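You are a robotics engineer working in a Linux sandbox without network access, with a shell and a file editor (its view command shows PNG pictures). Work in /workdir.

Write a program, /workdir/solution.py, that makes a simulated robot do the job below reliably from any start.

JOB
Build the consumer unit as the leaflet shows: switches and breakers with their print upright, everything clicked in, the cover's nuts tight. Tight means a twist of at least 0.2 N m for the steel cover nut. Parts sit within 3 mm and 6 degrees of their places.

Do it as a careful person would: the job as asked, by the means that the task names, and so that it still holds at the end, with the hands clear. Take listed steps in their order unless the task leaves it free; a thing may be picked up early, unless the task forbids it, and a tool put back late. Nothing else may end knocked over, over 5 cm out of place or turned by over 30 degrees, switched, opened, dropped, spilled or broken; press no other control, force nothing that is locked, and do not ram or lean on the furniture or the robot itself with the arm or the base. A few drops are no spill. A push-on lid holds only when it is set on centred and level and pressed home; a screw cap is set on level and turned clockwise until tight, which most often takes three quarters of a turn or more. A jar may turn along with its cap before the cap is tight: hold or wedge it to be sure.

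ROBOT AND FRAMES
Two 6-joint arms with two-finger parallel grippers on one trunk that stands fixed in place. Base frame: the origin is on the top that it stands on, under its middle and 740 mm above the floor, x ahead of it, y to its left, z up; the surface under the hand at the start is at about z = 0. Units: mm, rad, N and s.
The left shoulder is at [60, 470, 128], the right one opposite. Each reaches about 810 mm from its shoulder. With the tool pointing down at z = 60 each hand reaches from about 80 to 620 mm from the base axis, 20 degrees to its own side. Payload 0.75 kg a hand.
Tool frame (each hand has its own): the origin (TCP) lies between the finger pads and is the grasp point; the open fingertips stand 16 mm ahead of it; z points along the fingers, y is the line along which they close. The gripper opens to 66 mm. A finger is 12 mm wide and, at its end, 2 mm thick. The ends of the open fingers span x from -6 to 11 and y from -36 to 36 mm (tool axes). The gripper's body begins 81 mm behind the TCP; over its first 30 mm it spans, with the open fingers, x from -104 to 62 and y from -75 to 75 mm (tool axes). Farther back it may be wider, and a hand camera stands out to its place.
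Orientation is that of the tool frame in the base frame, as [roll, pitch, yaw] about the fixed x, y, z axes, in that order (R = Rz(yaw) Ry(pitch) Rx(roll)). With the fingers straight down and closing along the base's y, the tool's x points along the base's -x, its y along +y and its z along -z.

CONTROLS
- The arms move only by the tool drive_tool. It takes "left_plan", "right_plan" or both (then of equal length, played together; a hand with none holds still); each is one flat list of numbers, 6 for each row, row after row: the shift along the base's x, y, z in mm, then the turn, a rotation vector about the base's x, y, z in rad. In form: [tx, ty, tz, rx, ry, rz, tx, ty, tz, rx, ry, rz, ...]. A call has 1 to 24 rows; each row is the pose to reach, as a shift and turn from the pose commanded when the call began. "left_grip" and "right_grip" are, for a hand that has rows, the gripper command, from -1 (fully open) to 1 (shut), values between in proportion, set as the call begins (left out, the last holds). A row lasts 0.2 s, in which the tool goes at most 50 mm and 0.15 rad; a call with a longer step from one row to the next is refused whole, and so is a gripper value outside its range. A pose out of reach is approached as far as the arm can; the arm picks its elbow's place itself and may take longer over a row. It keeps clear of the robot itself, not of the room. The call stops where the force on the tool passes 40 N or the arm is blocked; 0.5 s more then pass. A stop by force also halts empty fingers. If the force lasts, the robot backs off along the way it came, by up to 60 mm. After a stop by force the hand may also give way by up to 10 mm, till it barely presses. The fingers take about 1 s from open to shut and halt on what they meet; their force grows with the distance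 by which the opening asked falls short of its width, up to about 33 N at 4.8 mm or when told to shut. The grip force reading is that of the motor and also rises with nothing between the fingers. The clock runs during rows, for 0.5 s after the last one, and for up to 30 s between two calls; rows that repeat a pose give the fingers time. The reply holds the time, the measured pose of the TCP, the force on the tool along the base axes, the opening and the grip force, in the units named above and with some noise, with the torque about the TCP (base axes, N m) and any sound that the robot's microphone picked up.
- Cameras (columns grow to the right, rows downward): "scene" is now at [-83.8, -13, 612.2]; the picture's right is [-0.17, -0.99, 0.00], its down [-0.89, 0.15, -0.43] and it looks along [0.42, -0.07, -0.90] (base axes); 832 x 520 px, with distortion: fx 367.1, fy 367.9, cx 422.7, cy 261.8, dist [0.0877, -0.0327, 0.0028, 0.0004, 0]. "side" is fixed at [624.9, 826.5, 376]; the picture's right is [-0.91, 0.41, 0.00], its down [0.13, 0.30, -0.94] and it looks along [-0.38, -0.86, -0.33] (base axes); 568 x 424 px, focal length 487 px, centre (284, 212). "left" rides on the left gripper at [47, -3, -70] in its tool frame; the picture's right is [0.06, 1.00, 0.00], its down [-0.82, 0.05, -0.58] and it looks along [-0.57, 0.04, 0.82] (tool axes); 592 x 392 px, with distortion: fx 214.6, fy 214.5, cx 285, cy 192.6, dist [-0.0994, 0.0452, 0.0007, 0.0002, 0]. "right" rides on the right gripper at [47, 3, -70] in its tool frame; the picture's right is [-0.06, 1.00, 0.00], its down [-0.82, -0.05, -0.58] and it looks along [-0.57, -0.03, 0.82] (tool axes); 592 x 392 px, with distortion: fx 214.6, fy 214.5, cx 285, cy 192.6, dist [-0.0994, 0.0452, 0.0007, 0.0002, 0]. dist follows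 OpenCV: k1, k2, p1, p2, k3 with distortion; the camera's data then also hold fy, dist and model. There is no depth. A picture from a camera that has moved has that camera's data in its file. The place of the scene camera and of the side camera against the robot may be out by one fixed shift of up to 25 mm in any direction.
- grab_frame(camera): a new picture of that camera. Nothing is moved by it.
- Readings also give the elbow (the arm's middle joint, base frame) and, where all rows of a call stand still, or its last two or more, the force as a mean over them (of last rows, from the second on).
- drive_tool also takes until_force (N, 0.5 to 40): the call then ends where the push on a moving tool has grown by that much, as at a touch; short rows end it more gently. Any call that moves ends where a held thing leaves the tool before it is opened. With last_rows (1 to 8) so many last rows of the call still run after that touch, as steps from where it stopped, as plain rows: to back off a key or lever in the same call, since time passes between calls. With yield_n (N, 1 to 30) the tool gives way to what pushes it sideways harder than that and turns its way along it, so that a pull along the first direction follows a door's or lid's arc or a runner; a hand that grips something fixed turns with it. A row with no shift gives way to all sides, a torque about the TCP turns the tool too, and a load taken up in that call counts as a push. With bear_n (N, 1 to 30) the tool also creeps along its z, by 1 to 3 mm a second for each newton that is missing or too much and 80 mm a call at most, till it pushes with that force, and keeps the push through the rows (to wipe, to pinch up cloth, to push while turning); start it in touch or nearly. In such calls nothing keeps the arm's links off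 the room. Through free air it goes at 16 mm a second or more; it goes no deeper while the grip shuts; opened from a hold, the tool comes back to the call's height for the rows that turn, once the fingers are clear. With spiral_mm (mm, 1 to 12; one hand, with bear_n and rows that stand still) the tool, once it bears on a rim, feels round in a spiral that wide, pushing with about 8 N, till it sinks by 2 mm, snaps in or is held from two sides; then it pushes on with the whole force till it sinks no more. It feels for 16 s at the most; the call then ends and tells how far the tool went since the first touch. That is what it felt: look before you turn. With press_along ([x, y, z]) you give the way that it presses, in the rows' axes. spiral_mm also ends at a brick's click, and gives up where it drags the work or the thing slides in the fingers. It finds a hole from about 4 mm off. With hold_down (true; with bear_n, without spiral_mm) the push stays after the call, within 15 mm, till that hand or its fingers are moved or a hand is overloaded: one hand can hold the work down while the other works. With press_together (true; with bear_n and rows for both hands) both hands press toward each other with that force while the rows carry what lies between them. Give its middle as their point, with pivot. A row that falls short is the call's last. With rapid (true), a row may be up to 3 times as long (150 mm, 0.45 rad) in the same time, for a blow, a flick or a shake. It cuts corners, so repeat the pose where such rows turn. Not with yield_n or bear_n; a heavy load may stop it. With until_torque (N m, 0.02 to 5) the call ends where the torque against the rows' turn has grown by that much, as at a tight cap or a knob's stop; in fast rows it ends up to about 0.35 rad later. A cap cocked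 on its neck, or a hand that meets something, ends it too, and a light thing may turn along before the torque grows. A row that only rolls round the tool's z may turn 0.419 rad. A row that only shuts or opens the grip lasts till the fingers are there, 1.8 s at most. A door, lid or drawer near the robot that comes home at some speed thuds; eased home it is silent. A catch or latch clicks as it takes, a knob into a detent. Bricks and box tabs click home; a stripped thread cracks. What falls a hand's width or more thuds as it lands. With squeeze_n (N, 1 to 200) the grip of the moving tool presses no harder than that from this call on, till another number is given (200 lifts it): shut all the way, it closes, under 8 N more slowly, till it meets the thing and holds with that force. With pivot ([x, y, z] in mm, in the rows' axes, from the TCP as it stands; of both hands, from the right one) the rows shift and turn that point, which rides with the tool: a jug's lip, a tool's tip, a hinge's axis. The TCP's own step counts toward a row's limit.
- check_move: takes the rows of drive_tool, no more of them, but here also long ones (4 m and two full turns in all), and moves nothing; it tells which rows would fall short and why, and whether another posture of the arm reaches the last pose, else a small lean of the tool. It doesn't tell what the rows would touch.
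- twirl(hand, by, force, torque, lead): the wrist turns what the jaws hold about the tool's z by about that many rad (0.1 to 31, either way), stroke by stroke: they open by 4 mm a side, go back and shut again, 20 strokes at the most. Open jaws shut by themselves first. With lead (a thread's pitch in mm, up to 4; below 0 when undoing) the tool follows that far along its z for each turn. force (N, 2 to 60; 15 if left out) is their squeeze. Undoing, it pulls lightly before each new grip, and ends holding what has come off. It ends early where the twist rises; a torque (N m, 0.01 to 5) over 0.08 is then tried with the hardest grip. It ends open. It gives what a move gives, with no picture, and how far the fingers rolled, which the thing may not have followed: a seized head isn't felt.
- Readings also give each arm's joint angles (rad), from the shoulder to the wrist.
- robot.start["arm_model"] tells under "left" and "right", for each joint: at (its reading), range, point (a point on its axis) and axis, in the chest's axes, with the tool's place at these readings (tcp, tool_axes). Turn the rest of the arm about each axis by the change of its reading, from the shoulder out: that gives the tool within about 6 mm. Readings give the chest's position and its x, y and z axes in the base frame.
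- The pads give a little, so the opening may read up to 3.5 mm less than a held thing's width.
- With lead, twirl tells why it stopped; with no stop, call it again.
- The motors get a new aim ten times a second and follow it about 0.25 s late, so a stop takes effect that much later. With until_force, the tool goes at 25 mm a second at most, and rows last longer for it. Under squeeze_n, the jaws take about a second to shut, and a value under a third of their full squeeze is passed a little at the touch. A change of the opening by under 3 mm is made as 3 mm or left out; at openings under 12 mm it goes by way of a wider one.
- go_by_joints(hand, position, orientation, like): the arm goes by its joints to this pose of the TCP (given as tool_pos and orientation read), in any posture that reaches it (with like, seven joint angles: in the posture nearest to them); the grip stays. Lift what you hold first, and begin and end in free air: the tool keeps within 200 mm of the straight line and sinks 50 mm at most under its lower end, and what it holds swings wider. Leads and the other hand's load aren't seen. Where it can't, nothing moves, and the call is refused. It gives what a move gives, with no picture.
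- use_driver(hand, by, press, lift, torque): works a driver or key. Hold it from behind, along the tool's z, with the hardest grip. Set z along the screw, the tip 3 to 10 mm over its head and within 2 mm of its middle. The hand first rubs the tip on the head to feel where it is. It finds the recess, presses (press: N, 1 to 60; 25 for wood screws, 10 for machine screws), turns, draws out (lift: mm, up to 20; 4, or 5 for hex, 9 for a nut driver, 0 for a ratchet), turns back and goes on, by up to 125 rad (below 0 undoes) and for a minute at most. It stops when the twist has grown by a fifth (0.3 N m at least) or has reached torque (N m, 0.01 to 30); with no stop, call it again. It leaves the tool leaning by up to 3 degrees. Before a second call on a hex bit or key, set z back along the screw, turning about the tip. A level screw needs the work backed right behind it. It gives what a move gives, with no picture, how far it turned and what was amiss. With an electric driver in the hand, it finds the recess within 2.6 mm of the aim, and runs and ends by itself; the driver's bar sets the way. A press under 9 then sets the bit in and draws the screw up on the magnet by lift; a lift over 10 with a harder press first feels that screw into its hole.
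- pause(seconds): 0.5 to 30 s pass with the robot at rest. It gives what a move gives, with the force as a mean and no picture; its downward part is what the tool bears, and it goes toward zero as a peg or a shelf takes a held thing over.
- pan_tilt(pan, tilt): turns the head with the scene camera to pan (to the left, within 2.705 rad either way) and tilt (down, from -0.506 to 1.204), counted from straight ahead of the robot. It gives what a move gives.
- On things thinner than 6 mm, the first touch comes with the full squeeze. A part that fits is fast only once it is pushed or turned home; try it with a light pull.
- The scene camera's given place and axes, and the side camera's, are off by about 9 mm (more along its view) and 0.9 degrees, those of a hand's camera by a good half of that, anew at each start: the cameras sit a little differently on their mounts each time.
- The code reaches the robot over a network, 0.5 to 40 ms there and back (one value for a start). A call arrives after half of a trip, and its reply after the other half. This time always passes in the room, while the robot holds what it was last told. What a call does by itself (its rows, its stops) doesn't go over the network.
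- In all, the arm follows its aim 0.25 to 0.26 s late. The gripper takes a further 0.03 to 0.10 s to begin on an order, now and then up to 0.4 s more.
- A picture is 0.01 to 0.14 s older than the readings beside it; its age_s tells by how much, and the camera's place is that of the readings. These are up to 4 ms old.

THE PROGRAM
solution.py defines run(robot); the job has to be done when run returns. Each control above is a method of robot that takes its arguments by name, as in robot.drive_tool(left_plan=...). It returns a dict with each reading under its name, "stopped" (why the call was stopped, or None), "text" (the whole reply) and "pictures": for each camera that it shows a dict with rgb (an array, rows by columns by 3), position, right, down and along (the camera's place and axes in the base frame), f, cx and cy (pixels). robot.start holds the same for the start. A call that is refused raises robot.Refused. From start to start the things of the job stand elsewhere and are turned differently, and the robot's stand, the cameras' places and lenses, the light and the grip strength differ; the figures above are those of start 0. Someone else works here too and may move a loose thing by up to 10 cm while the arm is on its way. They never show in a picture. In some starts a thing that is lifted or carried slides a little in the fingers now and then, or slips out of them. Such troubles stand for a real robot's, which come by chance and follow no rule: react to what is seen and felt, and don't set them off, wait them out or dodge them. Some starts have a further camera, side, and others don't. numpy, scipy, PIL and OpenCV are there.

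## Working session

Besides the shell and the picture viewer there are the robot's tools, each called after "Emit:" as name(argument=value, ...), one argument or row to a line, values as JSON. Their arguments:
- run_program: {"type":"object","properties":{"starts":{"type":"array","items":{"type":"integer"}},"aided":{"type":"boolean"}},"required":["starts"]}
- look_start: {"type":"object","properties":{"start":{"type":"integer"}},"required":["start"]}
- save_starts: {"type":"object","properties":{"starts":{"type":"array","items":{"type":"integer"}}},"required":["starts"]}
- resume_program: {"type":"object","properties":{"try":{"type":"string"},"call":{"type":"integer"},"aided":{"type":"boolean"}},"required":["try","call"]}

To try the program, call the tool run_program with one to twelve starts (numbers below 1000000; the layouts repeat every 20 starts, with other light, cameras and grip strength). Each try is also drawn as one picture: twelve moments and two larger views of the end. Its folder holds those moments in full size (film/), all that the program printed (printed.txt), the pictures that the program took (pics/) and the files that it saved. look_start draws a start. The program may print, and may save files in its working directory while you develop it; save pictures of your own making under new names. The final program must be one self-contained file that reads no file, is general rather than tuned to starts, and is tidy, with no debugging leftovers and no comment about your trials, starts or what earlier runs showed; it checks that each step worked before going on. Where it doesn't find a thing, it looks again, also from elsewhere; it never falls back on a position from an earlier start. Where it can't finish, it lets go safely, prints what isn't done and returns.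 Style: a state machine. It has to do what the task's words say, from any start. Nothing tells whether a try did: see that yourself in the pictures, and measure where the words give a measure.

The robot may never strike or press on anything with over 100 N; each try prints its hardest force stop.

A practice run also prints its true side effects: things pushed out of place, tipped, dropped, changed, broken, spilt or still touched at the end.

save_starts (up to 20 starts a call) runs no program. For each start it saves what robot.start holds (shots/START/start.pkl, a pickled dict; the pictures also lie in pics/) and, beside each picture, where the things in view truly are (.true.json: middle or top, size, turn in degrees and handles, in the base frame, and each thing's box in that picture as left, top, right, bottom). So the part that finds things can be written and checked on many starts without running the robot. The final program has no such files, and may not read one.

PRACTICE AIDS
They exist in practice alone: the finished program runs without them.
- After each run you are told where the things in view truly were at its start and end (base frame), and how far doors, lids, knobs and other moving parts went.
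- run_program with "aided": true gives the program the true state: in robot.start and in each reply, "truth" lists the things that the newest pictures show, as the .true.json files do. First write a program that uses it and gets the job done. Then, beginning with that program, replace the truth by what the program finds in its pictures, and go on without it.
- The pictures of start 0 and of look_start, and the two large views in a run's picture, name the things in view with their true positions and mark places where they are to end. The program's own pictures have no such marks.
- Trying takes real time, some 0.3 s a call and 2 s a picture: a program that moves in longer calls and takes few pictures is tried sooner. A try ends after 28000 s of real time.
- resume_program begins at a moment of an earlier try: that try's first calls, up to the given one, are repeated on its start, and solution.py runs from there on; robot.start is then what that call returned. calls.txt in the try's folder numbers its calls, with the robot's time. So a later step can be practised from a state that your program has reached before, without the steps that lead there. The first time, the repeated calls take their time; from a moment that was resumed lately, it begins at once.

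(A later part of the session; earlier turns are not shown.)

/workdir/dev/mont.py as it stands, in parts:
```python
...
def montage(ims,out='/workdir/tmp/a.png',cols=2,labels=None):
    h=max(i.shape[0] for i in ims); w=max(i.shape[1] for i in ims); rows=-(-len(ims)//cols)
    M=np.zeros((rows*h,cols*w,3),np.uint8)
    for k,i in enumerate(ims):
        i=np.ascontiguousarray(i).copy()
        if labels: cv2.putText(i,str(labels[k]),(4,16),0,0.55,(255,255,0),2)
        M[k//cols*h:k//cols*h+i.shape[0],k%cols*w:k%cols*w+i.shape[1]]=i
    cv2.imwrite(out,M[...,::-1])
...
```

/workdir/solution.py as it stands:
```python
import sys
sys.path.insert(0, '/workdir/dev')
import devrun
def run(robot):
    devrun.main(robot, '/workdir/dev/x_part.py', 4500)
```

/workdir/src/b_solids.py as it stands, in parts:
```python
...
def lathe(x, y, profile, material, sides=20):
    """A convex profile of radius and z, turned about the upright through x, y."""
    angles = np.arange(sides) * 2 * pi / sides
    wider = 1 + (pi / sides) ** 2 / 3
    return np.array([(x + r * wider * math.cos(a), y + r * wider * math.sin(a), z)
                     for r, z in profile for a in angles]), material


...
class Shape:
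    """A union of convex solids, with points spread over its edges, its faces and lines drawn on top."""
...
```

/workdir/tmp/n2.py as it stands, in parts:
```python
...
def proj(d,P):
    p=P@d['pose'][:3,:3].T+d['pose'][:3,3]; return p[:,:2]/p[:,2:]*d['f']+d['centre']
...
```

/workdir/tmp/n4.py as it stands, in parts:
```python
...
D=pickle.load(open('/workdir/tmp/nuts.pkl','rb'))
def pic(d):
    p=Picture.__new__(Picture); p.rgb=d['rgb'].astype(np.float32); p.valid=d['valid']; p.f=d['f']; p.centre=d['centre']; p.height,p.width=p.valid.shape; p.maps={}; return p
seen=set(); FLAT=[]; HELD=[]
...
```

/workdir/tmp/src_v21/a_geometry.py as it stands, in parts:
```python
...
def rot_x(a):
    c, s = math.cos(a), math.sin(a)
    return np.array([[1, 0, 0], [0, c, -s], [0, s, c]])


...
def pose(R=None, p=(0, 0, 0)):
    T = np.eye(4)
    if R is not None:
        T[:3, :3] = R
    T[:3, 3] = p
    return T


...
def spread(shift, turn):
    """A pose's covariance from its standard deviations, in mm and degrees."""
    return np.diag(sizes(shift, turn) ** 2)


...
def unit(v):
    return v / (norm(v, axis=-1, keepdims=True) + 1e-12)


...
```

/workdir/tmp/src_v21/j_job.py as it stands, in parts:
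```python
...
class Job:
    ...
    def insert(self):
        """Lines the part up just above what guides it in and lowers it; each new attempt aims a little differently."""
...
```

```bash
cd /workdir; cat src/d_vision.py; cat tmp/n4.py; echo ------; cat tmp/n5.py; echo -----; cat tmp/n2.py
```

```text
# ---------------------------------------------------------------- fitting models to pictures

def camera_pose(shot):
    axes = np.column_stack([shot['right'], shot['down'], shot['along']])
    return pose(Rotation.from_matrix(axes).as_matrix(), shot['position'])


class Picture:
    """A picture freed of its lens distortion and colour cast."""

    lens_maps = {}

    def __init__(self, shot, gains=(1, 1, 1)):
        self.height, self.width = shot['rgb'].shape[:2]
        self.f, self.centre = float(shot['f']), np.float32([shot['cx'], shot['cy']])
        lens = (self.f, shot.get('fy', self.f), *self.centre, *shot.get('dist', [0] * 5))
        if lens not in self.lens_maps:
            f, fy, cx, cy = lens[:4]
            u, v = cv2.initUndistortRectifyMap(
                np.array([[f, 0, cx], [0, fy, cy], [0, 0, 1]]), np.array(lens[4:], float), None,
                np.array([[f, 0, cx], [0, f, cy], [0, 0, 1]]), (self.width, self.height), cv2.CV_32FC1)
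            valid = (u > 2) & (v > 2) & (u < self.width - 3) & (v < self.height - 3)
            self.lens_maps[lens] = u, v, np.pad(valid[3:-3, 3:-3], 3)
        u, v, self.valid = self.lens_maps[lens]
        flat = cv2.remap(shot['rgb'].astype(np.float32), u, v, cv2.INTER_CUBIC, borderMode=cv2.BORDER_REPLICATE)
        self.rgb = np.maximum(cv2.GaussianBlur(flat, (0, 0), 0.6), 0) * np.float32(gains)
        self.maps = {}

    def covered(self, solids, margin):
        """The pixels that convex solids, given by their corners in the camera's frame, cover."""
        mask = np.zeros(self.valid.shape, np.uint8)
        for corners in solids:
            ahead, behind = corners[corners[:, 2] >= 5], corners[corners[:, 2] < 5]
            if len(ahead):
                cuts = ahead[:, None] + (behind - ahead[:, None]) * (5 - ahead[:, None, 2:]) / (behind - ahead[:, None])[..., 2:]
                pixels = np.round(self.project(np.vstack([ahead, *cuts])) * 4).astype(np.int32)
                cv2.fillConvexPoly(mask, cv2.convexHull(pixels), 1, cv2.LINE_8, 2)
        return cv2.dilate(mask, np.ones((2 * margin + 1,) * 2, np.uint8)).astype(bool)

    def blank_out(self, mask):
        self.valid = self.valid & ~mask

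    def index(self, u, v):
        """Where pixels lie in the flattened picture; those outside it fall on its border."""
        return np.clip(v + 0.5, 0, self.height - 1).astype(np.int32) * self.width \
            + np.clip(u + 0.5, 0, self.width - 1).astype(np.int32)

    def usable(self, pixels):
        return self.valid.take(self.index(pixels[..., 0], pixels[..., 1]))

    def suits(self, materials):
        """How well each pixel suits each material: a row a material, filled for those named."""
        if 'tint' not in self.maps:
            self.maps['tint'] = tints(self.rgb.reshape(-1, 3))
            self.maps['suits'] = np.zeros((len(LOOKS) + 1, self.width * self.height), np.float16)
        for material in set(np.unique(materials)) - {NOTHING} - set(self.maps):
            self.maps['suits'][material], self.maps[material] = likeness(self.maps['tint'], material), True
        return self.maps['suits']

    def evidence(self, material):
        """How much each pixel speaks for a material."""
        if ('evidence', material) not in self.maps:
            self.maps['evidence', material] = evidence(tints(self.rgb.reshape(-1, 3)), material).astype(np.float16)
        return self.maps['evidence', material]

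    def edges(self, scale):
        """Edge strength by doubled direction, smeared over about that many pixels."""
        if 'tensor' not in self.maps:
            du, dv = (cv2.Sobel(self.rgb, -1, *d, scale=1 / 8) for d in ((1, 0), (0, 1)))
            uu, vv, uv = (du * du).sum(2), (dv * dv).sum(2), (du * dv).sum(2)
            self.maps['tensor'] = np.dstack([uu - vv, 2 * uv]) / (uu + vv + 9 ** 2)[..., None]
        if ('edges', scale) not in self.maps:
            smeared = cv2.GaussianBlur(self.maps['tensor'] * self.valid[..., None], (0, 0), scale * 0.7)
            smeared *= 1 + 0.4 * scale
            self.maps['edges', scale] = (smeared / np.maximum(1, norm(smeared, axis=2))[..., None]).reshape(-1, 2).T.copy()
        return self.maps['edges', scale]

    def pixel(self, x, y, z):
        scale = self.f / np.maximum(z, 1e-3)
        return x * scale + self.centre[0], y * scale + self.centre[1]

    def project(self, points):
        return np.stack(self.pixel(*np.moveaxis(points, -1, 0)), -1)

    def rays(self, pixels):
        flat = (np.asarray(pixels, float) - self.centre) / self.f
        return unit(np.concatenate([flat, np.ones_like(flat[..., :1])], -1))

    def shows(self, points):
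        return (points[..., 2] > 15) & self.usable(self.project(points))

    def colours(self, pixels):
        pixels = np.asarray(pixels, np.float32)
        if not len(pixels):
            return np.zeros((*pixels.shape[:-1], 3))
        grid = pixels.reshape(len(pixels), -1, 2)
        found = cv2.remap(self.rgb, grid, None, cv2.INTER_LINEAR, borderMode=cv2.BORDER_REPLICATE)
        return found.reshape(*pixels.shape[:-1], 3)


def tints(rgb):
    logs = np.log(rgb + 15)
    return logs[..., 0] - logs[..., 1], logs[..., 2] - logs[..., 1], np.maximum(
        np.maximum(rgb[..., 0], rgb[..., 1]), rgb[..., 2])


def likeness(tint, material):
    """How well colours suit a material, from 0 to 1."""
    red, blue, bright = tint
    want_red, want_blue, stray, dimmest, brightest, _ = np.moveaxis(LOOKS[material], -1, 0)
    off = ((red - want_red) ** 2 + (blue - want_blue) ** 2) / (2.2 * stray) ** 2
    off = off + (np.maximum(np.maximum(dimmest - bright, bright - brightest), 0) / 20) ** 2
    return 1 / (1 + off ** 2)


def allowance(tint, material):
    """Like likeness, but it allows for glare and shade, which fade a colour, and for light thrown back by the ground."""
    red, blue, bright = tint
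    want_red, want_blue, stray, dimmest, brightest, _ = np.moveaxis(LOOKS[material], -1, 0)
    faintest = np.clip(np.minimum((245 - bright) / 90, bright / 80), 0, 1)
    strength = np.clip((red * want_red + blue * want_blue) / (want_red ** 2 + want_blue ** 2 + 1e-6), faintest, 1)
    off = ((red - strength * want_red) ** 2 + (blue - strength * want_blue) ** 2) / (2.2 * stray + 0.1) ** 2
    off = off + (np.maximum(np.maximum(0.5 * dimmest - bright, bright - 1.4 * brightest), 0) / 20) ** 2
    return np.maximum(likeness(tint, material), 0.65 / (1 + off ** 2))


def evidence(tint, material):
    """How much colours speak for a material and against the bare ground; below zero if they don't."""
    own, bare = likeness(tint, material), np.maximum(likeness(tint, MATERIAL['mat']), likeness(tint, MATERIAL['wood']))
    return LOOKS[material, 5] * own * (1 - bare) - (1 - own) * (0.7 + bare)


class Outline:
    """The points of a shape's edges that a camera should see, and what lies on either side."""

    def __init__(self, picture, shape, T, others, spacing=3.0, most=450):
        eye = -T[:3, :3].T @ T[:3, 3]
        sight = eye - shape.edge
        left, right = (shape.left * sight).sum(1) > 0, (shape.right * sight).sum(1) > 0
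        which = np.flatnonzero((left != right) | (left & shape.sharp))
        points = apply(T, shape.edge[which])
        step = picture.project(points + shape.run[which] @ T[:3, :3].T) - picture.project(points)
        share = norm(step, axis=1) * picture.shows(points) / spacing
        chance = np.zeros(len(sight))
        chance[which] = np.minimum(1, share * min(1, 2.5 * most / (np.minimum(share, 1).sum() + 1)))
        keep = shape.edge_lot[which] < chance[which]
        which, points = which[keep], points[keep]
        normal = unit(step[keep])[:, ::-1] * (1, -1)
        placed = [(shape, T), *others]
        keep = cast(placed, unit(points))[0] > norm(points, axis=1) - 0.4
        which, points, normal = which[keep], points[keep], normal[keep]
        pixels = picture.project(points)
        depth, paint, facing = cast(placed, picture.rays(np.vstack([pixels + a * normal for a in (-0.7, 0.7, -2.3, 2.3)])))
        depth, facing = np.minimum(depth, 1e4).reshape(4, -1)[:2], facing.reshape(4, -1, 3)
        paint, farther = paint.reshape(2, 2, -1)
        distance = norm(points, axis=1)
        free, hidden = (way * (end - distance) > 2 + 5 * distance / picture.f
                        for way, end in ((1, depth.max(0)), (-1, depth.min(0))))
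        keep = ((paint[0] != paint[1]) | free | ((facing[0] * facing[1]).sum(1) < 0.85) | shape.drawn[which]) \
            & ~hidden & ~(free & (paint == MATERIAL['mirror']).any(0))
        self.which, self.points = which[keep], shape.edge[which[keep]]
        self.pixels, self.normal, self.paint = pixels[keep], normal[keep], farther[:, keep]
        self.length = norm(np.cross(shape.run[self.which], unit(sight[self.which])), axis=1) / chance[self.which]
        self.drawn = shape.drawn[self.which]
        self.weight = (np.where((paint[0] != paint[1]) | shape.drawn[which], 1.0, 0.3)
                       * np.where((paint == farther).all(0), 1.0, 0.35))[keep]

    def __len__(self):
        return len(self.points)

    def profile(self, picture, reach):
        """How much it looks like the expected edge at each whole step across it, and the gradient."""
        steps = np.arange(-reach - 3, reach + 4)
        across = self.pixels[:, None] + steps[:, None] * self.normal[:, None]
        aside = self.normal[:, None, ::-1] * (1, -1)
        colours = (picture.colours(across - aside) + picture.colours(across) + picture.colours(across + aside)) / 3
        gradient = norm(colours[:, 4:-2] - colours[:, 2:-4], axis=2) / 2
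        darker = ((colours[:, 5:-1] + colours[:, 1:-5]) / 2 - colours[:, 3:-3]).mean(2)
        gradient[self.drawn] = np.maximum(darker[self.drawn], 0)
        tint = tints(colours)
        suits = []
        for side, part in ((0, np.s_[:, 1:-5]), (1, np.s_[:, 5:-1])):
            own, other, seen = self.paint[side][:, None], self.paint[1 - side][:, None], [t[part] for t in tint]
            suits.append(0.2 + 0.8 * np.where(own == NOTHING, 1 - 0.6 * likeness(seen, other), allowance(seen, own)))
        return gradient ** 2 / (gradient ** 2 + 7 ** 2) * suits[0] * suits[1] * picture.usable(across[:, 3:-3]), gradient

    def candidates(self, picture, reach, count=3):
        """The likeliest places of each edge point across the edge, and their scores."""
        score, gradient = self.profile(picture, reach + 1)
        before, here, after = gradient[:, :-2], gradient[:, 1:-1], gradient[:, 2:]
        score = np.where((here >= before) & (here > after), score[:, 1:-1], 0)
        offset = np.arange(-reach, reach + 1) + np.clip(
            (after - before) / (2 * np.maximum(2 * here - before - after, 1e-3)), -0.5, 0.5)
        best = np.argsort(-score, axis=1)[:, :count]
        return np.take_along_axis(offset, best, 1), np.take_along_axis(score, best, 1)

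    def slopes(self, picture, T):
        """The points' offsets across their edges at the pose T, and how these change as T is nudged."""
        arm = self.points @ T[:3, :3].T
        points = arm + T[:3, 3]
        flat = points[:, :2] / points[:, 2:]
        by_shift = np.column_stack([self.normal, -(self.normal * flat).sum(1)]) * (picture.f / points[:, 2:])
        offset = ((flat * picture.f + picture.centre - self.pixels) * self.normal).sum(1)
        return offset, np.hstack([by_shift, np.cross(arm, by_shift)])


def search(picture, shape, guess, covariance, others, seed):
    """The pose, among those that the covariance allows, whose outline lies best on the picture's edges."""
    outline = Outline(picture, shape, guess, others, 4.0, 70)
    if len(outline) < 8:
        return guess
    slopes = outline.slopes(picture, guess)[1]
    doubt = math.sqrt(np.median(((slopes @ covariance) * slopes).sum(1)))
    if doubt < 1.2:
        return guess
    draw, root = np.random.default_rng(seed), np.linalg.cholesky(covariance)
    arm, (nu, nv) = outline.points @ guess[:3, :3].T, np.float32(outline.normal.T)
    by_step = np.concatenate([np.eye(3)[:, None] + 0 * arm, np.cross(np.eye(3)[:, None], arm)]).transpose(2, 0, 1)
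    points, by_step = np.float32(arm + guess[:3, 3]).T[:, None], np.float32(root.T @ by_step)
    suits, paint = picture.suits(outline.paint), outline.paint
    layer = np.int32(np.where(paint == NOTHING, paint[::-1], paint) * suits.shape[1])
    floor, gain = np.float32(np.where(paint == NOTHING, 1, 0.3)), np.float32(np.where(paint == NOTHING, -0.42, 0.7))
    worth = outline.weight * ~outline.drawn
    worth *= rarity(slopes, worth, np.linalg.inv(covariance))
    best, jitter = np.zeros((1, 6)), 1.2
    for scale in [s for s in (12, 8, 5, 3, 2) if s < doubt * 0.7] + [1.5, 1.5]:
        tries = np.vstack([best, np.repeat(best, 600 // len(best), 0) + draw.normal(size=(600, 6)) * jitter])
        u, v = picture.pixel(*(points + np.float32(tries) @ by_step))
        at, (along, aslant) = picture.index(u, v), picture.edges(scale)
        score = np.maximum(along.take(at) * (nu * nu - nv * nv) + aslant.take(at) * (2 * nu * nv), 0)
        for side, way in enumerate(SIDES):
            aside = way * (1 + 0.6 * scale)
            score *= floor[side] + gain[side] * suits.take(layer[side] + picture.index(u + aside * nu, v + aside * nv))
        score = np.where(picture.valid.take(at), score, 0.1) @ worth / worth.sum()
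        best = tries[np.argsort(0.002 * (tries ** 2).sum(1) - score)[:30]]
        jitter = min(jitter * 0.55, 0.8 * scale / doubt)
    return nudged(guess, root @ best[0])


class Fit:
    """A shape's pose in a camera's frame, refined from a guess with the given covariance."""

    def __init__(self, picture, shape, guess, covariance, others=(), seed=0):
        self.shape, self.pose = shape, search(picture, shape, guess, covariance, others, seed)
        self.prior, self.searched = np.linalg.inv(covariance), self.pose is not guess
        for reach in (9, 3):
            outline = self.outline = Outline(picture, shape, self.pose, others, most=450 if reach < 5 else 250)
            if len(outline) < 8:
                self.information, self.pull, self.hits = np.zeros((6, 6)), np.zeros(6), np.zeros(len(outline))
                self.match = self.support = 0.0
                return
            self.places, self.scores = outline.candidates(picture, reach)
            self.slopes, self.back = outline.slopes(picture, self.pose)[1], difference(guess, self.pose)
            self.trust = outline.weight * min(1.0, 60 / outline.weight.sum()) / 0.5 ** 2
            self.worth = outline.weight * rarity(self.slopes, self.trust, self.prior)
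            step = self.settle(np.zeros(6), (3, 2, 1.4, 1) if reach > 4 else (1.6, 1.2, 0.9, 0.8))
            while reach > 4:
                best = max([step] + [self.settle(leap, (1.4, 1)) for leap in self.leaps(step)], key=self.merit)
                if self.merit(best) < self.merit(step) + 0.004:
                    break
                step = best
            self.information, pull = self.equations(step, 0.8)
            self.pose, self.pull = nudged(self.pose, step), pull - self.information @ step
            self.hits = self.hitting(step)
            self.support, self.match = float(self.hits @ outline.weight), self.hits @ self.worth / self.worth.sum()

    def hitting(self, steps):
        miss = self.places - (steps @ self.slopes.T)[..., None]
        return np.minimum(1, (self.scores / (1 + miss ** 2 / 4) ** 2).max(-1) / 0.35)

    def merit(self, steps):
        off = steps - self.back
        return self.hitting(steps) @ self.worth / self.worth.sum() - 0.002 * ((off @ self.prior) * off).sum(-1)

    def equations(self, step, width):
        belief = self.scores * np.exp(-0.5 * ((self.places - (self.slopes @ step)[:, None]) / width) ** 2)
        weight = belief / (belief.sum(1, keepdims=True) + 0.08) * self.trust[:, None]
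        return self.slopes.T @ (self.slopes * weight.sum(1)[:, None]), self.slopes.T @ (weight * self.places).sum(1)

    def settle(self, step, widths):
        for width in widths:
            information, pull = self.equations(step, width)
            step = np.linalg.solve(information + self.prior, pull + self.prior @ self.back)
        return step

    def leaps(self, step):
        """The best few steps that put a stray point on an edge and disturb the others least."""
        miss = self.places - (self.slopes @ step)[:, None]
        point, place = np.nonzero((self.scores > 0.15) & (self.hitting(step) < 0.5)[:, None])
        ways = self.slopes[point] @ np.linalg.inv(self.equations(step, 1)[0] + self.prior)
        give = (ways * self.slopes[point]).sum(1)
        leaps = (step + ways * (miss[point, place] / give)[:, None])[np.argsort(miss[point, place] ** 2 / give)[:80]]
        return leaps[np.argsort(-self.merit(leaps))[:3]]


def rarity(slopes, weight, prior):
    """How much each edge point tells that the others don't, about 1 on average."""
    leverage = ((slopes @ np.linalg.inv(slopes.T @ (slopes * weight[:, None]) + prior)) * slopes).sum(1)
    return np.clip((leverage / leverage.mean()) ** 0.7, 0.4, 3)


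class Surface:
    """Points of a shape's faces that a camera should see, each with the area that it stands for."""

    def __init__(self, picture, shape, T, others, lowest=-np.inf):
        facing = (shape.face_normal * unit(-T[:3, :3].T @ T[:3, 3] - shape.face)).sum(1)
        every = np.flatnonzero((facing > 0.1) & (shape.face[:, 2] > lowest))
        which = every[:250]
        paint, points = shape.face_paint[which], apply(T, shape.face[which])
        area = facing[which] * shape.face_area * np.bincount(shape.face_paint[every])[paint] / np.bincount(paint)[paint]
        own = cast([(shape, T)], unit(points))[0] > norm(points, axis=1) - 0.4
        keep = own & picture.shows(points) & (cast(others, unit(points))[0] > norm(points, axis=1) - 0.4)
        self.paint, self.area = paint[keep], area[keep]
        self.share = self.area.sum() / (area[own].sum() + 1e-9)
        self.colours = picture.colours(picture.project(points))[keep]
        self.match = allowance(tints(self.colours), self.paint) @ self.area / (self.area.sum() + 1e-9)
        self.evidence = evidence(tints(self.colours), self.paint) @ self.area


def mottling(picture, shape, T):
    """The share of the changes in brightness within a shape's outline that its slopes and materials don't explain."""
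    corners = picture.project(apply(T, shape.hull))
    low, high = np.clip([corners.min(0) - 1, corners.max(0) + 2], 0, (picture.width, picture.height)).astype(int)
    if (high - low).min() < 8:
        return 1.0
    pixels, window = np.mgrid[low[0]:high[0], low[1]:high[1]].T, np.s_[low[1]:high[1], low[0]:high[0]]
    _, paint, normal = cast([(shape, T)], picture.rays(pixels.reshape(-1, 2)))
    terms = np.column_stack([paint[:, None] == np.unique(shape.paint), normal,
                             normal[:, [0, 0, 1, 0, 1]] * normal[:, [1, 2, 2, 0, 1]]])
    inside = (paint != NOTHING).reshape(pixels.shape[:2]) & picture.valid[window]
    inside = cv2.erode(inside.astype(np.uint8), np.ones((5, 5)), borderValue=0) > 0
    if inside.sum() < 30:
        return 1.0
    terms = cv2.GaussianBlur(terms.reshape(*inside.shape, -1), (0, 0), 0.9)[inside]
    brightness = picture.rgb[window].mean(2)[inside]
    return (brightness - terms @ np.linalg.lstsq(terms, brightness, rcond=1e-3)[0]).std() / (brightness.std() + 0.1) + 0.01


def find_fingers(picture, opening, guess):
    """The tool's pose in its own camera's frame, from where the fingers show."""
    first = Fit(picture, fingers(opening), guess, spread((5, 5, 9), 0.5))
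    return Fit(picture, fingers(opening), pose(guess[:3, :3], first.pose[:3, 3]), spread(1, 0.5))
import sys; sys.path.insert(0,'/workdir/dev')
import mk,pickle,numpy as np
ns={}; mk.load_src(ns); globals().update({k:v for k,v in ns.items() if not k.startswith('__')})
np.set_printoptions(suppress=True,precision=2,linewidth=200)
D=pickle.load(open('/workdir/tmp/nuts.pkl','rb'))
def pic(d):
    p=Picture.__new__(Picture); p.rgb=d['rgb'].astype(np.float32); p.valid=d['valid']; p.f=d['f']; p.centre=d['centre']; p.height,p.width=p.valid.shape; p.maps={}; return p
seen=set(); FLAT=[]; HELD=[]
for i,d in enumerate(D):
    k=(d['run'],d['n'])
    if k in seen or d['match']<0.65 or norm(d['pose'][:3,3])>250: continue
    seen.add(k); W=d['world']; d['eye']=W@inverse(d['pose']); d['pic']=pic(d); d['i']=i
    if W[2,3]<15 and not (d['run'][-2:] in('32','31') and d['n']<58) and not (d['run'][-2:]=='33' and d['n']>200): FLAT.append(d)
    elif W[2,3]>85: HELD.append(d)
def model(ro,rt,ch,rh,hole='mirror'):
    return Shape([lathe(0,0,[(rt,0),(ro,ch)],'steel',24),lathe(0,0,[(ro,ch),(ro,11-ch)],'mirror',24),lathe(0,0,[(ro,11-ch),(rt,11)],'steel',24),lathe(0,0,[(rh,-0.1),(rh,11.1)],hole,12)],0.6)
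def run(shape,S,tilt=5):
    R=[]
    for d in S:
        eye=d['eye']; top=apply(d['world'],np.array([0,0,11.])); ray=top-eye[:3,3]
        g=9 if d['world'][2,3]>3.5 or d['world'][0,3]>240 else 0
        top=eye[:3,3]+ray*(g+11-eye[2,3])/ray[2]
        G=inverse(eye)@pose(None,top-11*UP)
        f=Fit(d['pic'],shape,G,spread(2,tilt)); d['fit']=f
        a=apply(f.pose,np.array([0,0,11.])); b=apply(G,np.array([0,0,11.]))
        v=unit(b); slant=lambda T: np.degrees(np.arccos(-v@T[:3,2]))
        R.append((f.match,100*(norm(a)/norm(b)-1),slant(f.pose)-slant(G),slant(G),norm(b)))
    return np.array(R)
if __name__=='__main__':
    print(len(FLAT),len(HELD))
    old=Shape([lathe(0, 0, [(13.1, 0), (13.1, 11)], 'steel', 24), lathe(0, 0, [(3.4, -0.1), (3.4, 11.1)], 'black', 10)],0.6)
    for name,sh in [('old',old)]+[(a,model(*a)) for a in eval(sys.argv[1])]:
        R=run(sh,FLAT); out=''
        for m in (R[:,4]<125,R[:,4]>=125):
            r=R[m]; o=r[r[:,3]>20]; out+=' | n%d m %.2f/%.2f dist%% %.1f+-%.1f slant %.1f+-%.1f'%(len(r),np.percentile(r[:,0],10),r[:,0].mean(),np.median(r[:,1]),r[:,1].std(),np.median(o[:,2]),o[:,2].std())
        print(name,out)
------
import sys; sys.path.insert(0,'/workdir/tmp')
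from n4 import *
import n2
from mont import montage
sh=model(13,12.4,0.6,3.1); L=[]
seen=set()
for i,d in enumerate(D):
    k=(d['run'],d['n'])
    if k in seen or d['match']<0.5 or norm(d['pose'][:3,3])>250: continue
    seen.add(k); f=Fit(pic(d),sh,d['pose'],spread(3,5)); v=unit(f.pose[:3,3]); L.append((np.degrees(np.arccos(abs(v@f.pose[:3,2]))),i,f))
L.sort(key=lambda l:-l[0]); ims=[];T=[]
for s,i,f in L[:18]:
    d=dict(D[i],pose=f.pose); d['rgb']=((d['rgb']/255)**0.65*255).astype(np.uint8); ims.append(n2.crop(d,False,half=28)); T.append('%d s%.0f z%.0f m%.2f'%(i,s,D[i]['world'][2,3],f.match))
montage(ims,cols=6,labels=T)
-----
import sys; sys.path.insert(0,'/workdir/dev')
import pickle,numpy as np,cv2
from mont import montage
D=pickle.load(open('/workdir/tmp/nuts.pkl','rb'))
def proj(d,P):
    p=P@d['pose'][:3,:3].T+d['pose'][:3,3]; return p[:,:2]/p[:,2:]*d['f']+d['centre']
def crop(d,over=True,size=260,half=26):
    c=proj(d,np.array([[0,0,5.5]]))[0]; r=half*d['f']/d['pose'][2,3]; s=size/(2*r)
    M=np.array([[s,0,size/2-s*c[0]],[0,s,size/2-s*c[1]]])
    im=cv2.warpAffine(d['rgb'],M,(size,size),flags=cv2.INTER_CUBIC)
    if over:
        a=np.linspace(0,2*np.pi,40)
        for r_,z in ((13.1,0),(13.1,11),(3.4,11)):
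            for p in proj(d,np.c_[r_*np.cos(a),r_*np.sin(a),0*a+z]): cv2.circle(im,tuple(np.round(M@[*p,1]).astype(int)),1,(255,0,0),-1)
    return im
if __name__=='__main__':
    idx=eval(sys.argv[1]); ims=[];L=[]
    for i in idx:
        ims+=[crop(D[i],False),crop(D[i])]; L+=['%d'%i,'m%.2f'%D[i]['match']]
    montage(ims,cols=6,labels=L)
```

```bash
cd /workdir; export OMP_NUM_THREADS=1 OPENBLAS_NUM_THREADS=1; cat > tmp/n6.py <<'E'
import sys; sys.path.insert(0,'/workdir/tmp')
from n4 import *
import n2, cv2
from mont import montage
def modelH(H,ro=13,ch=0.6):
    return Shape([lathe(0,0,[(ro-ch,0),(ro,ch)],'steel',24),lathe(0,0,[(ro,ch),(ro,H-ch)],'mirror',24),lathe(0,0,[(ro,H-ch),(ro-ch,H)],'steel',24),lathe(0,0,[(3.1,-0.1),(3.1,H+0.1)],'black',12)],0.6)
if __name__=='__main__':
    sh=modelH(11); L=[]; seen=set()
    for i,d in enumerate(D):
        k=(d['run'],d['n'])
        if k in seen or d['match']<0.5 or norm(d['pose'][:3,3])>250 or i in (240,253,255,258): continue
        seen.add(k); f=Fit(pic(d),sh,d['pose'],spread(3,5)); v=unit(f.pose[:3,3]); L.append((np.degrees(np.arccos(abs(v@f.pose[:3,2]))),i,f))
    L.sort(key=lambda l:-l[0]); ims=[];T=[]
    for s,i,f in L[:6]:
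        d=dict(D[i]); P=f.pose
        if P[:3,2]@P[:3,3]>0: P=P@pose(rot_x(pi),(0,0,11))
        d['pose']=P; d['rgb']=((d['rgb']/255)**0.65*255).astype(np.uint8)
        size=500; half=24
        c=n2.proj(d,np.array([[0,0,4]]))[0]; r=half*d['f']/d['pose'][2,3]; sc=size/(2*r)
        M=np.array([[sc,0,size/2-sc*c[0]],[0,sc,size/2-sc*c[1]]])
        im=cv2.warpAffine(d['rgb'],M,(size,size),flags=cv2.INTER_CUBIC)
        a=np.linspace(0,2*np.pi,30)
        for z,col in ((10.4,(255,0,0)),(0,(0,255,0)),(-4,(255,255,0))):
            for p in n2.proj(d,np.c_[13*np.cos(a),13*np.sin(a),0*a+z]): cv2.circle(im,tuple(np.round(M@[*p,1]).astype(int)),1,col,-1)
        ims.append(im); T.append('%d s%.0f z%.0f m%.2f'%(i,s,D[i]['world'][2,3],f.match))
    montage(ims,cols=3,labels=T)
E
timeout 500 python3 tmp/n6.py; ls -la tmp/*.png | tail -3; cat dev/mont.py
```

```text
-rw-r--r-- 1 agent agent 2906832 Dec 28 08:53 tmp/m1.png
-rw-r--r-- 1 agent agent 3003811 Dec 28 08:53 tmp/m2.png
-rw-r--r-- 1 agent agent 1047618 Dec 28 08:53 tmp/m3.png
import sys; sys.path.insert(0,'/workdir/dev')
import numpy as np,cv2,pickle
def montage(ims,out='/workdir/tmp/a.png',cols=2,labels=None):
    h=max(i.shape[0] for i in ims); w=max(i.shape[1] for i in ims); rows=-(-len(ims)//cols)
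    M=np.zeros((rows*h,cols*w,3),np.uint8)
    for k,i in enumerate(ims):
        i=np.ascontiguousarray(i).copy()
        if labels: cv2.putText(i,str(labels[k]),(4,16),0,0.55,(255,255,0),2)
        M[k//cols*h:k//cols*h+i.shape[0],k%cols*w:k%cols*w+i.shape[1]]=i
    cv2.imwrite(out,M[...,::-1])
if __name__=='__main__':
    from k0 import load
    L=load(sys.argv[1]); idx=eval(sys.argv[2]); sc=float(sys.argv[3]) if len(sys.argv)>3 else 1; cols=int(sys.argv[4]) if len(sys.argv)>4 else 2
    crop=eval(sys.argv[5]) if len(sys.argv)>5 else (0,0,2000,2000)
    montage([cv2.resize(L[i]['pic']['rgb'][crop[1]:crop[3],crop[0]:crop[2]],None,fx=sc,fy=sc,interpolation=cv2.INTER_CUBIC if sc>=1 else cv2.INTER_AREA) for i in idx],cols=cols,labels=[f"{i} {L[i]['tag']}" for i in idx])
```

View /workdir/tmp/a.png

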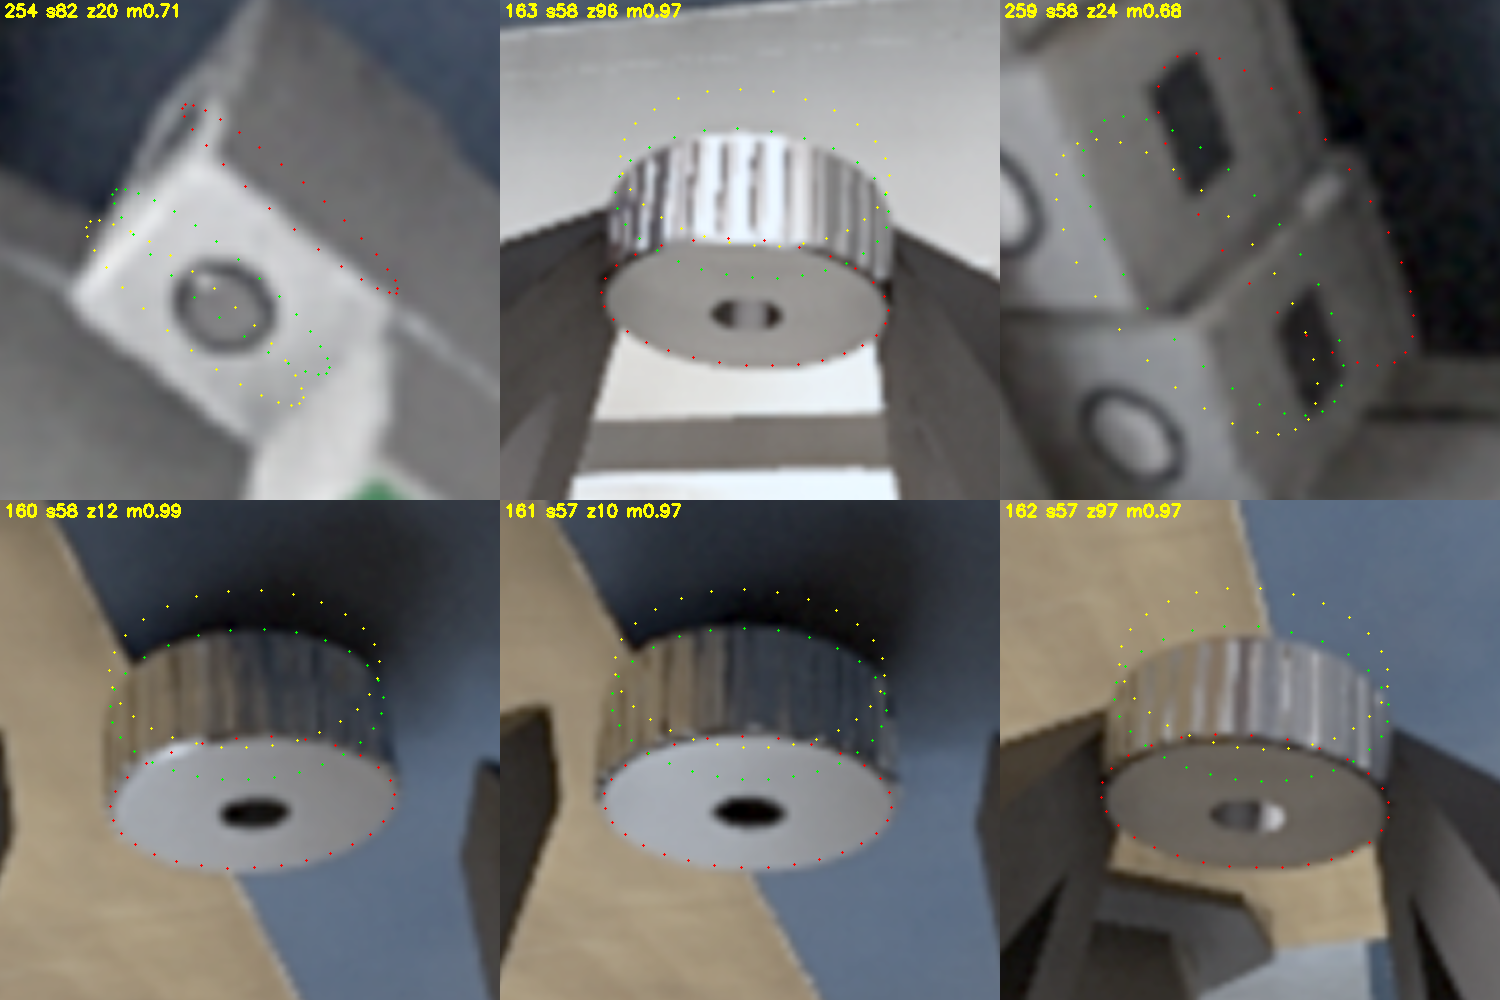

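```bash
cd /workdir; ls shots | head -30; ls shots/0 shots/0/pics; ls runs/021_start32 runs/021_start32/film; cat dev/devrun.py dev/x_part.py dev/hooks.py
```

```text
0
1
10
11
12
13
14
15
16
17
18
19
2
3
4
5
6
7
8
9
shots/0:
pics
start.pkl

shots/0/pics:
000_left.json
000_left.png
000_left.true.json
000_right.json
000_right.png
000_right.true.json
000_scene.json
000_scene.png
000_scene.true.json
000_side.json
000_side.png
000_side.true.json
runs/021_start32:
calls.txt
dev_hooks.py
dev_x_part.py
film
film.png
out.txt
pics
printed.txt
replies.pkl
solution.py
src.py

runs/021_start32/film:
00_0s.png
01_22s.png
02_45s.png
03_65s.png
04_91s.png
05_124s.png
06_167s.png
07_201s.png
08_250s.png
09_309s.png
10_382s.png
11_436s.png
"""dev wrapper: runs the src with logging; solution.py is a stub while developing"""
import os,sys,time,pickle,traceback,re
os.environ['OMP_NUM_THREADS']=os.environ['OPENBLAS_NUM_THREADS']='1'
sys.path.insert(0,'/workdir/dev')
import mk,watch
class Rec:
    def __init__(s,robot,f):
        s._r=robot; s.Refused=robot.Refused; s.start=robot.start; s.f=f; s.n=0; s.last=robot.start; s.truth=robot.start.get('truth'); s.t=robot.start.get('t',0); s.dump('start',{},robot.start)
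    def dump(s,name,args,reply):
        if s.f is None: return
        r=dict(reply); r['pictures']={c:{k:v for k,v in p.items() if k!='rgb'} for c,p in reply.get('pictures',{}).items()}
        pickle.dump((name,args,r),s.f); s.f.flush()
    def __getattr__(s,name):
        def call(**a):
            try: r=getattr(s._r,name)(**a)
            except s.Refused as e:
                s.dump(name,a,{'refused':str(e)}); raise
            s.n+=1; s.dump(name,a,r); s.truth=r.get('truth') or s.truth
            if 't' in r: s.last=r; s.t=r['t']
            return r
        return call
def main(robot,script,seconds=4000):
    watch.watchdog(seconds); real=sys.stdout; sys.stdout=open('out.txt','w',buffering=1); t=time.process_time()
    ns={'START':int(re.search(r'start(\d+)',os.getcwd()).group(1))}
    try:
        open('src.py','w').write(mk.source()); exec(compile(mk.source(),'src.py','exec'),ns)
        ns['ROBOT']=Rec(robot,open('replies.pkl','wb'))
        for f in ('/workdir/dev/hooks.py',script):
            open('dev_'+os.path.basename(f),'w').write(open(f).read()); exec(compile(open(f).read(),f,'exec'),ns)
        ns['experiment'](ns['ROBOT'])
    except Exception: traceback.print_exc(file=sys.stdout)
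    finally:
        print('END cpu %.0f'%(time.process_time()-t)); sys.stdout.flush(); sys.stdout=real
"""runs chosen steps first and stops after them; a step that is given up is skipped"""
import json
PLAN=json.load(open('/workdir/dev/plan.json'))
class Stop(BaseException): pass
def experiment(robot):
    job=Job(robot); scene=job.scene; which=PLAN.get(str(START),list(range(17)))
    scene.steps=[STEPS[i] for i in which]+[s for i,s in enumerate(STEPS) if i not in which]; left=17-len(which)
    def on_state(job,name):
        if name!='finish' and (len(scene.steps)<=left or robot.t>PLAN['cap']): raise Stop()
    globals()['ON_STATE']=on_state; give_up=job.give_up
    def skip():
        job.finish=lambda: None; give_up(); del job.finish
        print('SKIP',job.wanted.name); scene.steps.pop(0); job.spent.clear(); job.clicks=None
        return job.survey if scene.steps and scene.base else job.finish
    skip.__name__='give_up'; job.give_up=skip
    try: job.run()
    except Stop: job.finish()
"""logging hooks, exec'd in the src namespace (ROBOT = recording robot)"""
import time as _time, pickle as _pickle
np.set_printoptions(suppress=True,precision=1,linewidth=200,floatmode='fixed')
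KEY={'base':BASE,'cover':COVER,'grommet':GROMMET,'busbar':BUSBAR,'earth':EARTH_BAR,'neutral':NEUTRAL_BAR,'main':MAIN_SWITCH,'trip':TRIP_SWITCH,'yellow b':YELLOW,'blue b':BLUE,'green b':GREEN,'blanking':BLANK}
def kind_of(t): return next((k for a,k in KEY.items() if a in t['name']),None)
def fs(d): return '[%.1f %.1f %.1f|%.1f %.1f %.1f]'%(*d[:3],*np.degrees(d[3:]))
def true_of(thing):
    c=[t for t in ROBOT.truth or [] if kind_of(t) and kind_of(t).name==thing.kind.name]
    return min(c,key=lambda t:norm(thing.middle-t['centre'])) if c else None
def vs_truth(thing):
    t=true_of(thing)
    return '' if t is None else 'err%s tilt %.0f/%.0f'%(thing.middle-t['centre'],np.degrees(np.arccos(np.clip(thing.pose[2,2],-1,1))),t['tilt'])
def wrap(cls,name):
    old=getattr(cls,name)
    def deco(f):
        @functools.wraps(old)
        def new(*a,**k): return f(old,*a,**k)
        setattr(cls,name,new)
    return deco
for _n in [n for n in vars(Job) if n in 'prepare calibrate survey choose search inspect plan pick set_down hand_over seat insert lift press tighten release check recover give_up finish make_room'.split()]:
    @wrap(Job,_n)
    def _(old,self):
        if 'ON_STATE' in globals(): ON_STATE(self,old.__name__)
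        c=_time.process_time(); print('== %s  #%d t%.0f'%(old.__name__,ROBOT.n,ROBOT.t),self.part.kind.name if self.part and old.__name__ not in('choose','survey','search','calibrate') else '')
        try: return old(self)
        finally:
            if old.__name__=='plan' and self.move:
                m=self.move; print('   ->',m.action,m.arm.side,'grip z',m.grip.tool[:3,2],'w',m.grip.width,'tilt %.0f'%np.degrees(np.arccos(-m.station.tool[2,2])),'at',m.station.tool[:3,3],'tight %.1f'%m.station.empty.tightest,'q',np.degrees(joints_for(m.arm.side,m.station.tool)).round())
            if _time.process_time()-c>3: print('   cpu %.1f'%(_time.process_time()-c))
@wrap(View,'sight')
def _(old,self,thing,*a,**k):
    s=old(self,thing,*a,**k); keep(self,s); return s
SIGHTS=[]; KEEP=1
def keep(view,s):
    s.n=ROBOT.n; SIGHTS.append(s); del SIGHTS[:-KEEP]
    if KEEP>1:
        import copy; s.picture=copy.copy(view.picture); s.picture.maps={}
@wrap(View,'track')
def _(old,self,thing,*a,**k):
    before=inverse(self.camera.pose)@thing.pose; ok=old(self,thing,*a,**k); s=SIGHTS[-1]; d=difference(inverse(self.camera.pose)@thing.pose,before); R=before[:3,:3].T
    print('   %s #%d %s m%.2f c%.2f n%.0f'%('track' if ok else 'LOST ',ROBOT.n,thing.kind.name[:8],s.fit.match,s.surface.match,s.fit.support),fs(np.r_[R@d[:3],R@d[3:]]),vs_truth(thing)); return ok
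@wrap(View,'adopt')
def _(old,self,s,*a,**k):
    th=old(self,s,*a,**k); keep(self,s)
    print('   adopt #%d %s m%.2f c%.2f n%.0f'%(ROBOT.n,s.kind.name,s.fit.match,s.surface.match,s.fit.support),th.middle,vs_truth(th)); return th
@wrap(Arm,'align')
def _(old,self,frame,goal,*a,**k):
    n=ROBOT.n; R=lever(np.zeros(3),goal[:3,:3].T); d=R@difference(frame.pose,goal); r=old(self,frame,goal,*a,**k)
    print('   align',fs(d),'->',fs(R@difference(frame.pose,goal)),'%d nudges'%(ROBOT.n-n)); return r
@wrap(Arm,'bear')
def _(old,self,*a,**k):
    p=self.tool.pose[:3,3].copy(); r=old(self,*a,**k); print('   bear %.0f'%a[-1],'read',self.force,'|%.0f|'%norm(self.force),'moved',self.tool.pose[:3,3]-p,r or ''); return r
@wrap(Arm,'jaws')
def _(old,self,w,*a,**k):
    r=old(self,w,*a,**k)
    if w==0: print('   shut',self.opening)
    return r
@wrap(Rig,'call')
def _(old,self,control,**k):
    r=old(self,control,**k); h=[l for l in r['text'].splitlines() if l.startswith('heard')]
    if r.get('stopped') or h: print('   !! #%d'%ROBOT.n,control,r.get('stopped') or '',h)
    return r
def dump_scene(scene,name='scene.pkl'):
    _pickle.dump([(t.kind.name,t.pose) for t in [scene.bench]+scene.things],open(name,'wb'))
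_ff=find_fingers
def find_fingers(picture,opening,guess):
    f=_ff(picture,opening,guess); print('   fingers m%.2f'%f.match,fs(difference(f.pose,guess))); return f
@wrap(Arm,'lower')
def _(old,self,frame,goal,*a,**k):
    r=old(self,frame,goal,*a,**k); R=lever(np.zeros(3),goal[:3,:3].T); print('   lower',fs(R@difference(frame.pose,goal)),'read',self.force); return r
def in_base(thing):
    t=true_of(thing); b=[t for t in ROBOT.truth or [] if kind_of(t) is BASE]
    if not t or not b: return ''
    W=pose(rot_z(radians(b[0]['yaw'])),(*b[0]['centre'][:2],9)); return 'TRUE in base %s tilt %s yaw %s base %s %s'%(apply(inverse(W),t['centre'])-thing.kind.shape.middle,t['tilt'],t['yaw'],b[0]['centre'],b[0]['yaw'])

@wrap(Arm,'roll')
def _(old,self,to,**k):
    r=old(self,to,**k)
    if to>-2: print('   roll %.2f -> %.2f twist %.2f'%(to,self.linkage.q[5],self.twist),'pos',self.tool.pose[:3,3],'f',self.force,'w',self.opening)
    return r
@wrap(Job,'is_in')
def _(old,self,part):
    r=old(self,part)
    if part.parent and norm(self.off_seat(part)[:3])<40: print('   is_in',r,fs(self.off_seat(part)),in_base(part))
    return r
@wrap(Scene,'build_in')
def _(old,self,part):
    print('   BUILT',part.kind.name,fs(difference(part.local,min(self.steps[0][1]@part.kind.same,key=lambda T:norm(T-part.local)))),in_base(part)); return old(self,part)
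@wrap(View,'best_way_round')
def _(old,self,s,thing):
    r=old(self,s,thing)
    if r is not s: print('   flipped %s m%.2f %.0f -> %s m%.2f %.0f'%(s.kind.name,s.fit.match,s.merit,r.kind.name,r.fit.match,r.merit))
    return r
@wrap(View,'find_again')
def _(old,self,thing,radius):
    r=old(self,thing,radius)
    if not r: print('   NOT FOUND again #%d'%ROBOT.n,thing.kind.name,radius,thing.middle,vs_truth(thing))
    return r
```

```bash
cd /workdir; export OMP_NUM_THREADS=1; cat > tmp/n7.py <<'E'
import sys; sys.path.insert(0,'/workdir/dev')
import pickle,numpy as np,cv2,glob,json,os
from mont import montage
ims=[];L=[]
for f in sorted(glob.glob('/workdir/shots/*/pics/000_side.png'))[:4]:
    im=cv2.imread(f)[...,::-1]; ims.append(cv2.resize(im[120:330,100:500],None,fx=2,fy=2,interpolation=cv2.INTER_CUBIC)); L.append(f.split('/')[3])
montage(ims,cols=2,labels=L)
E
python3 tmp/n7.py
```

```text
(no output)
```

View /workdir/tmp/a.png

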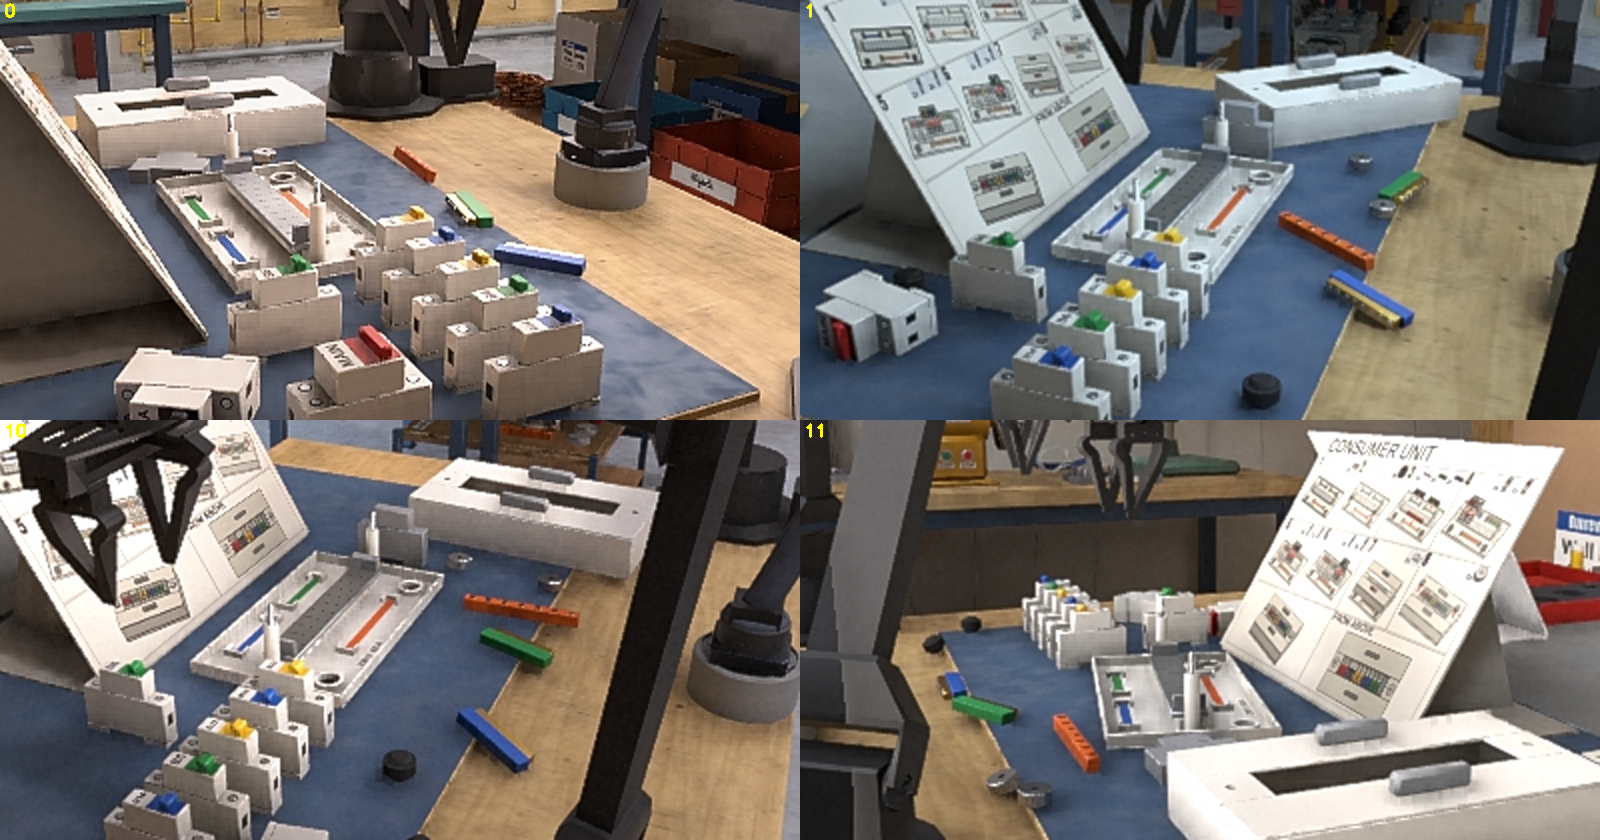

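```bash
cd /workdir; export OMP_NUM_THREADS=1; cat > tmp/n7.py <<'E'
import sys; sys.path.insert(0,'/workdir/dev')
import pickle,numpy as np,cv2,glob,json,os
from mont import montage
ims=[];L=[]
for s,(u,v) in ((11,(210,304)),(10,(330,190)),(10,(375,200)),(1,(380,200)),(1,(392,224)),(0,(232,196))):
    im=cv2.imread(f'/workdir/shots/{s}/pics/000_side.png')[...,::-1]; im=((im/255)**0.7*255).astype(np.uint8); ims.append(cv2.resize(im[v-16:v+16,u-22:u+22],None,fx=11,fy=11,interpolation=cv2.INTER_CUBIC)); L.append(s)
montage(ims,cols=3,labels=L)
E
python3 tmp/n7.py
```

```text
(no output)
```

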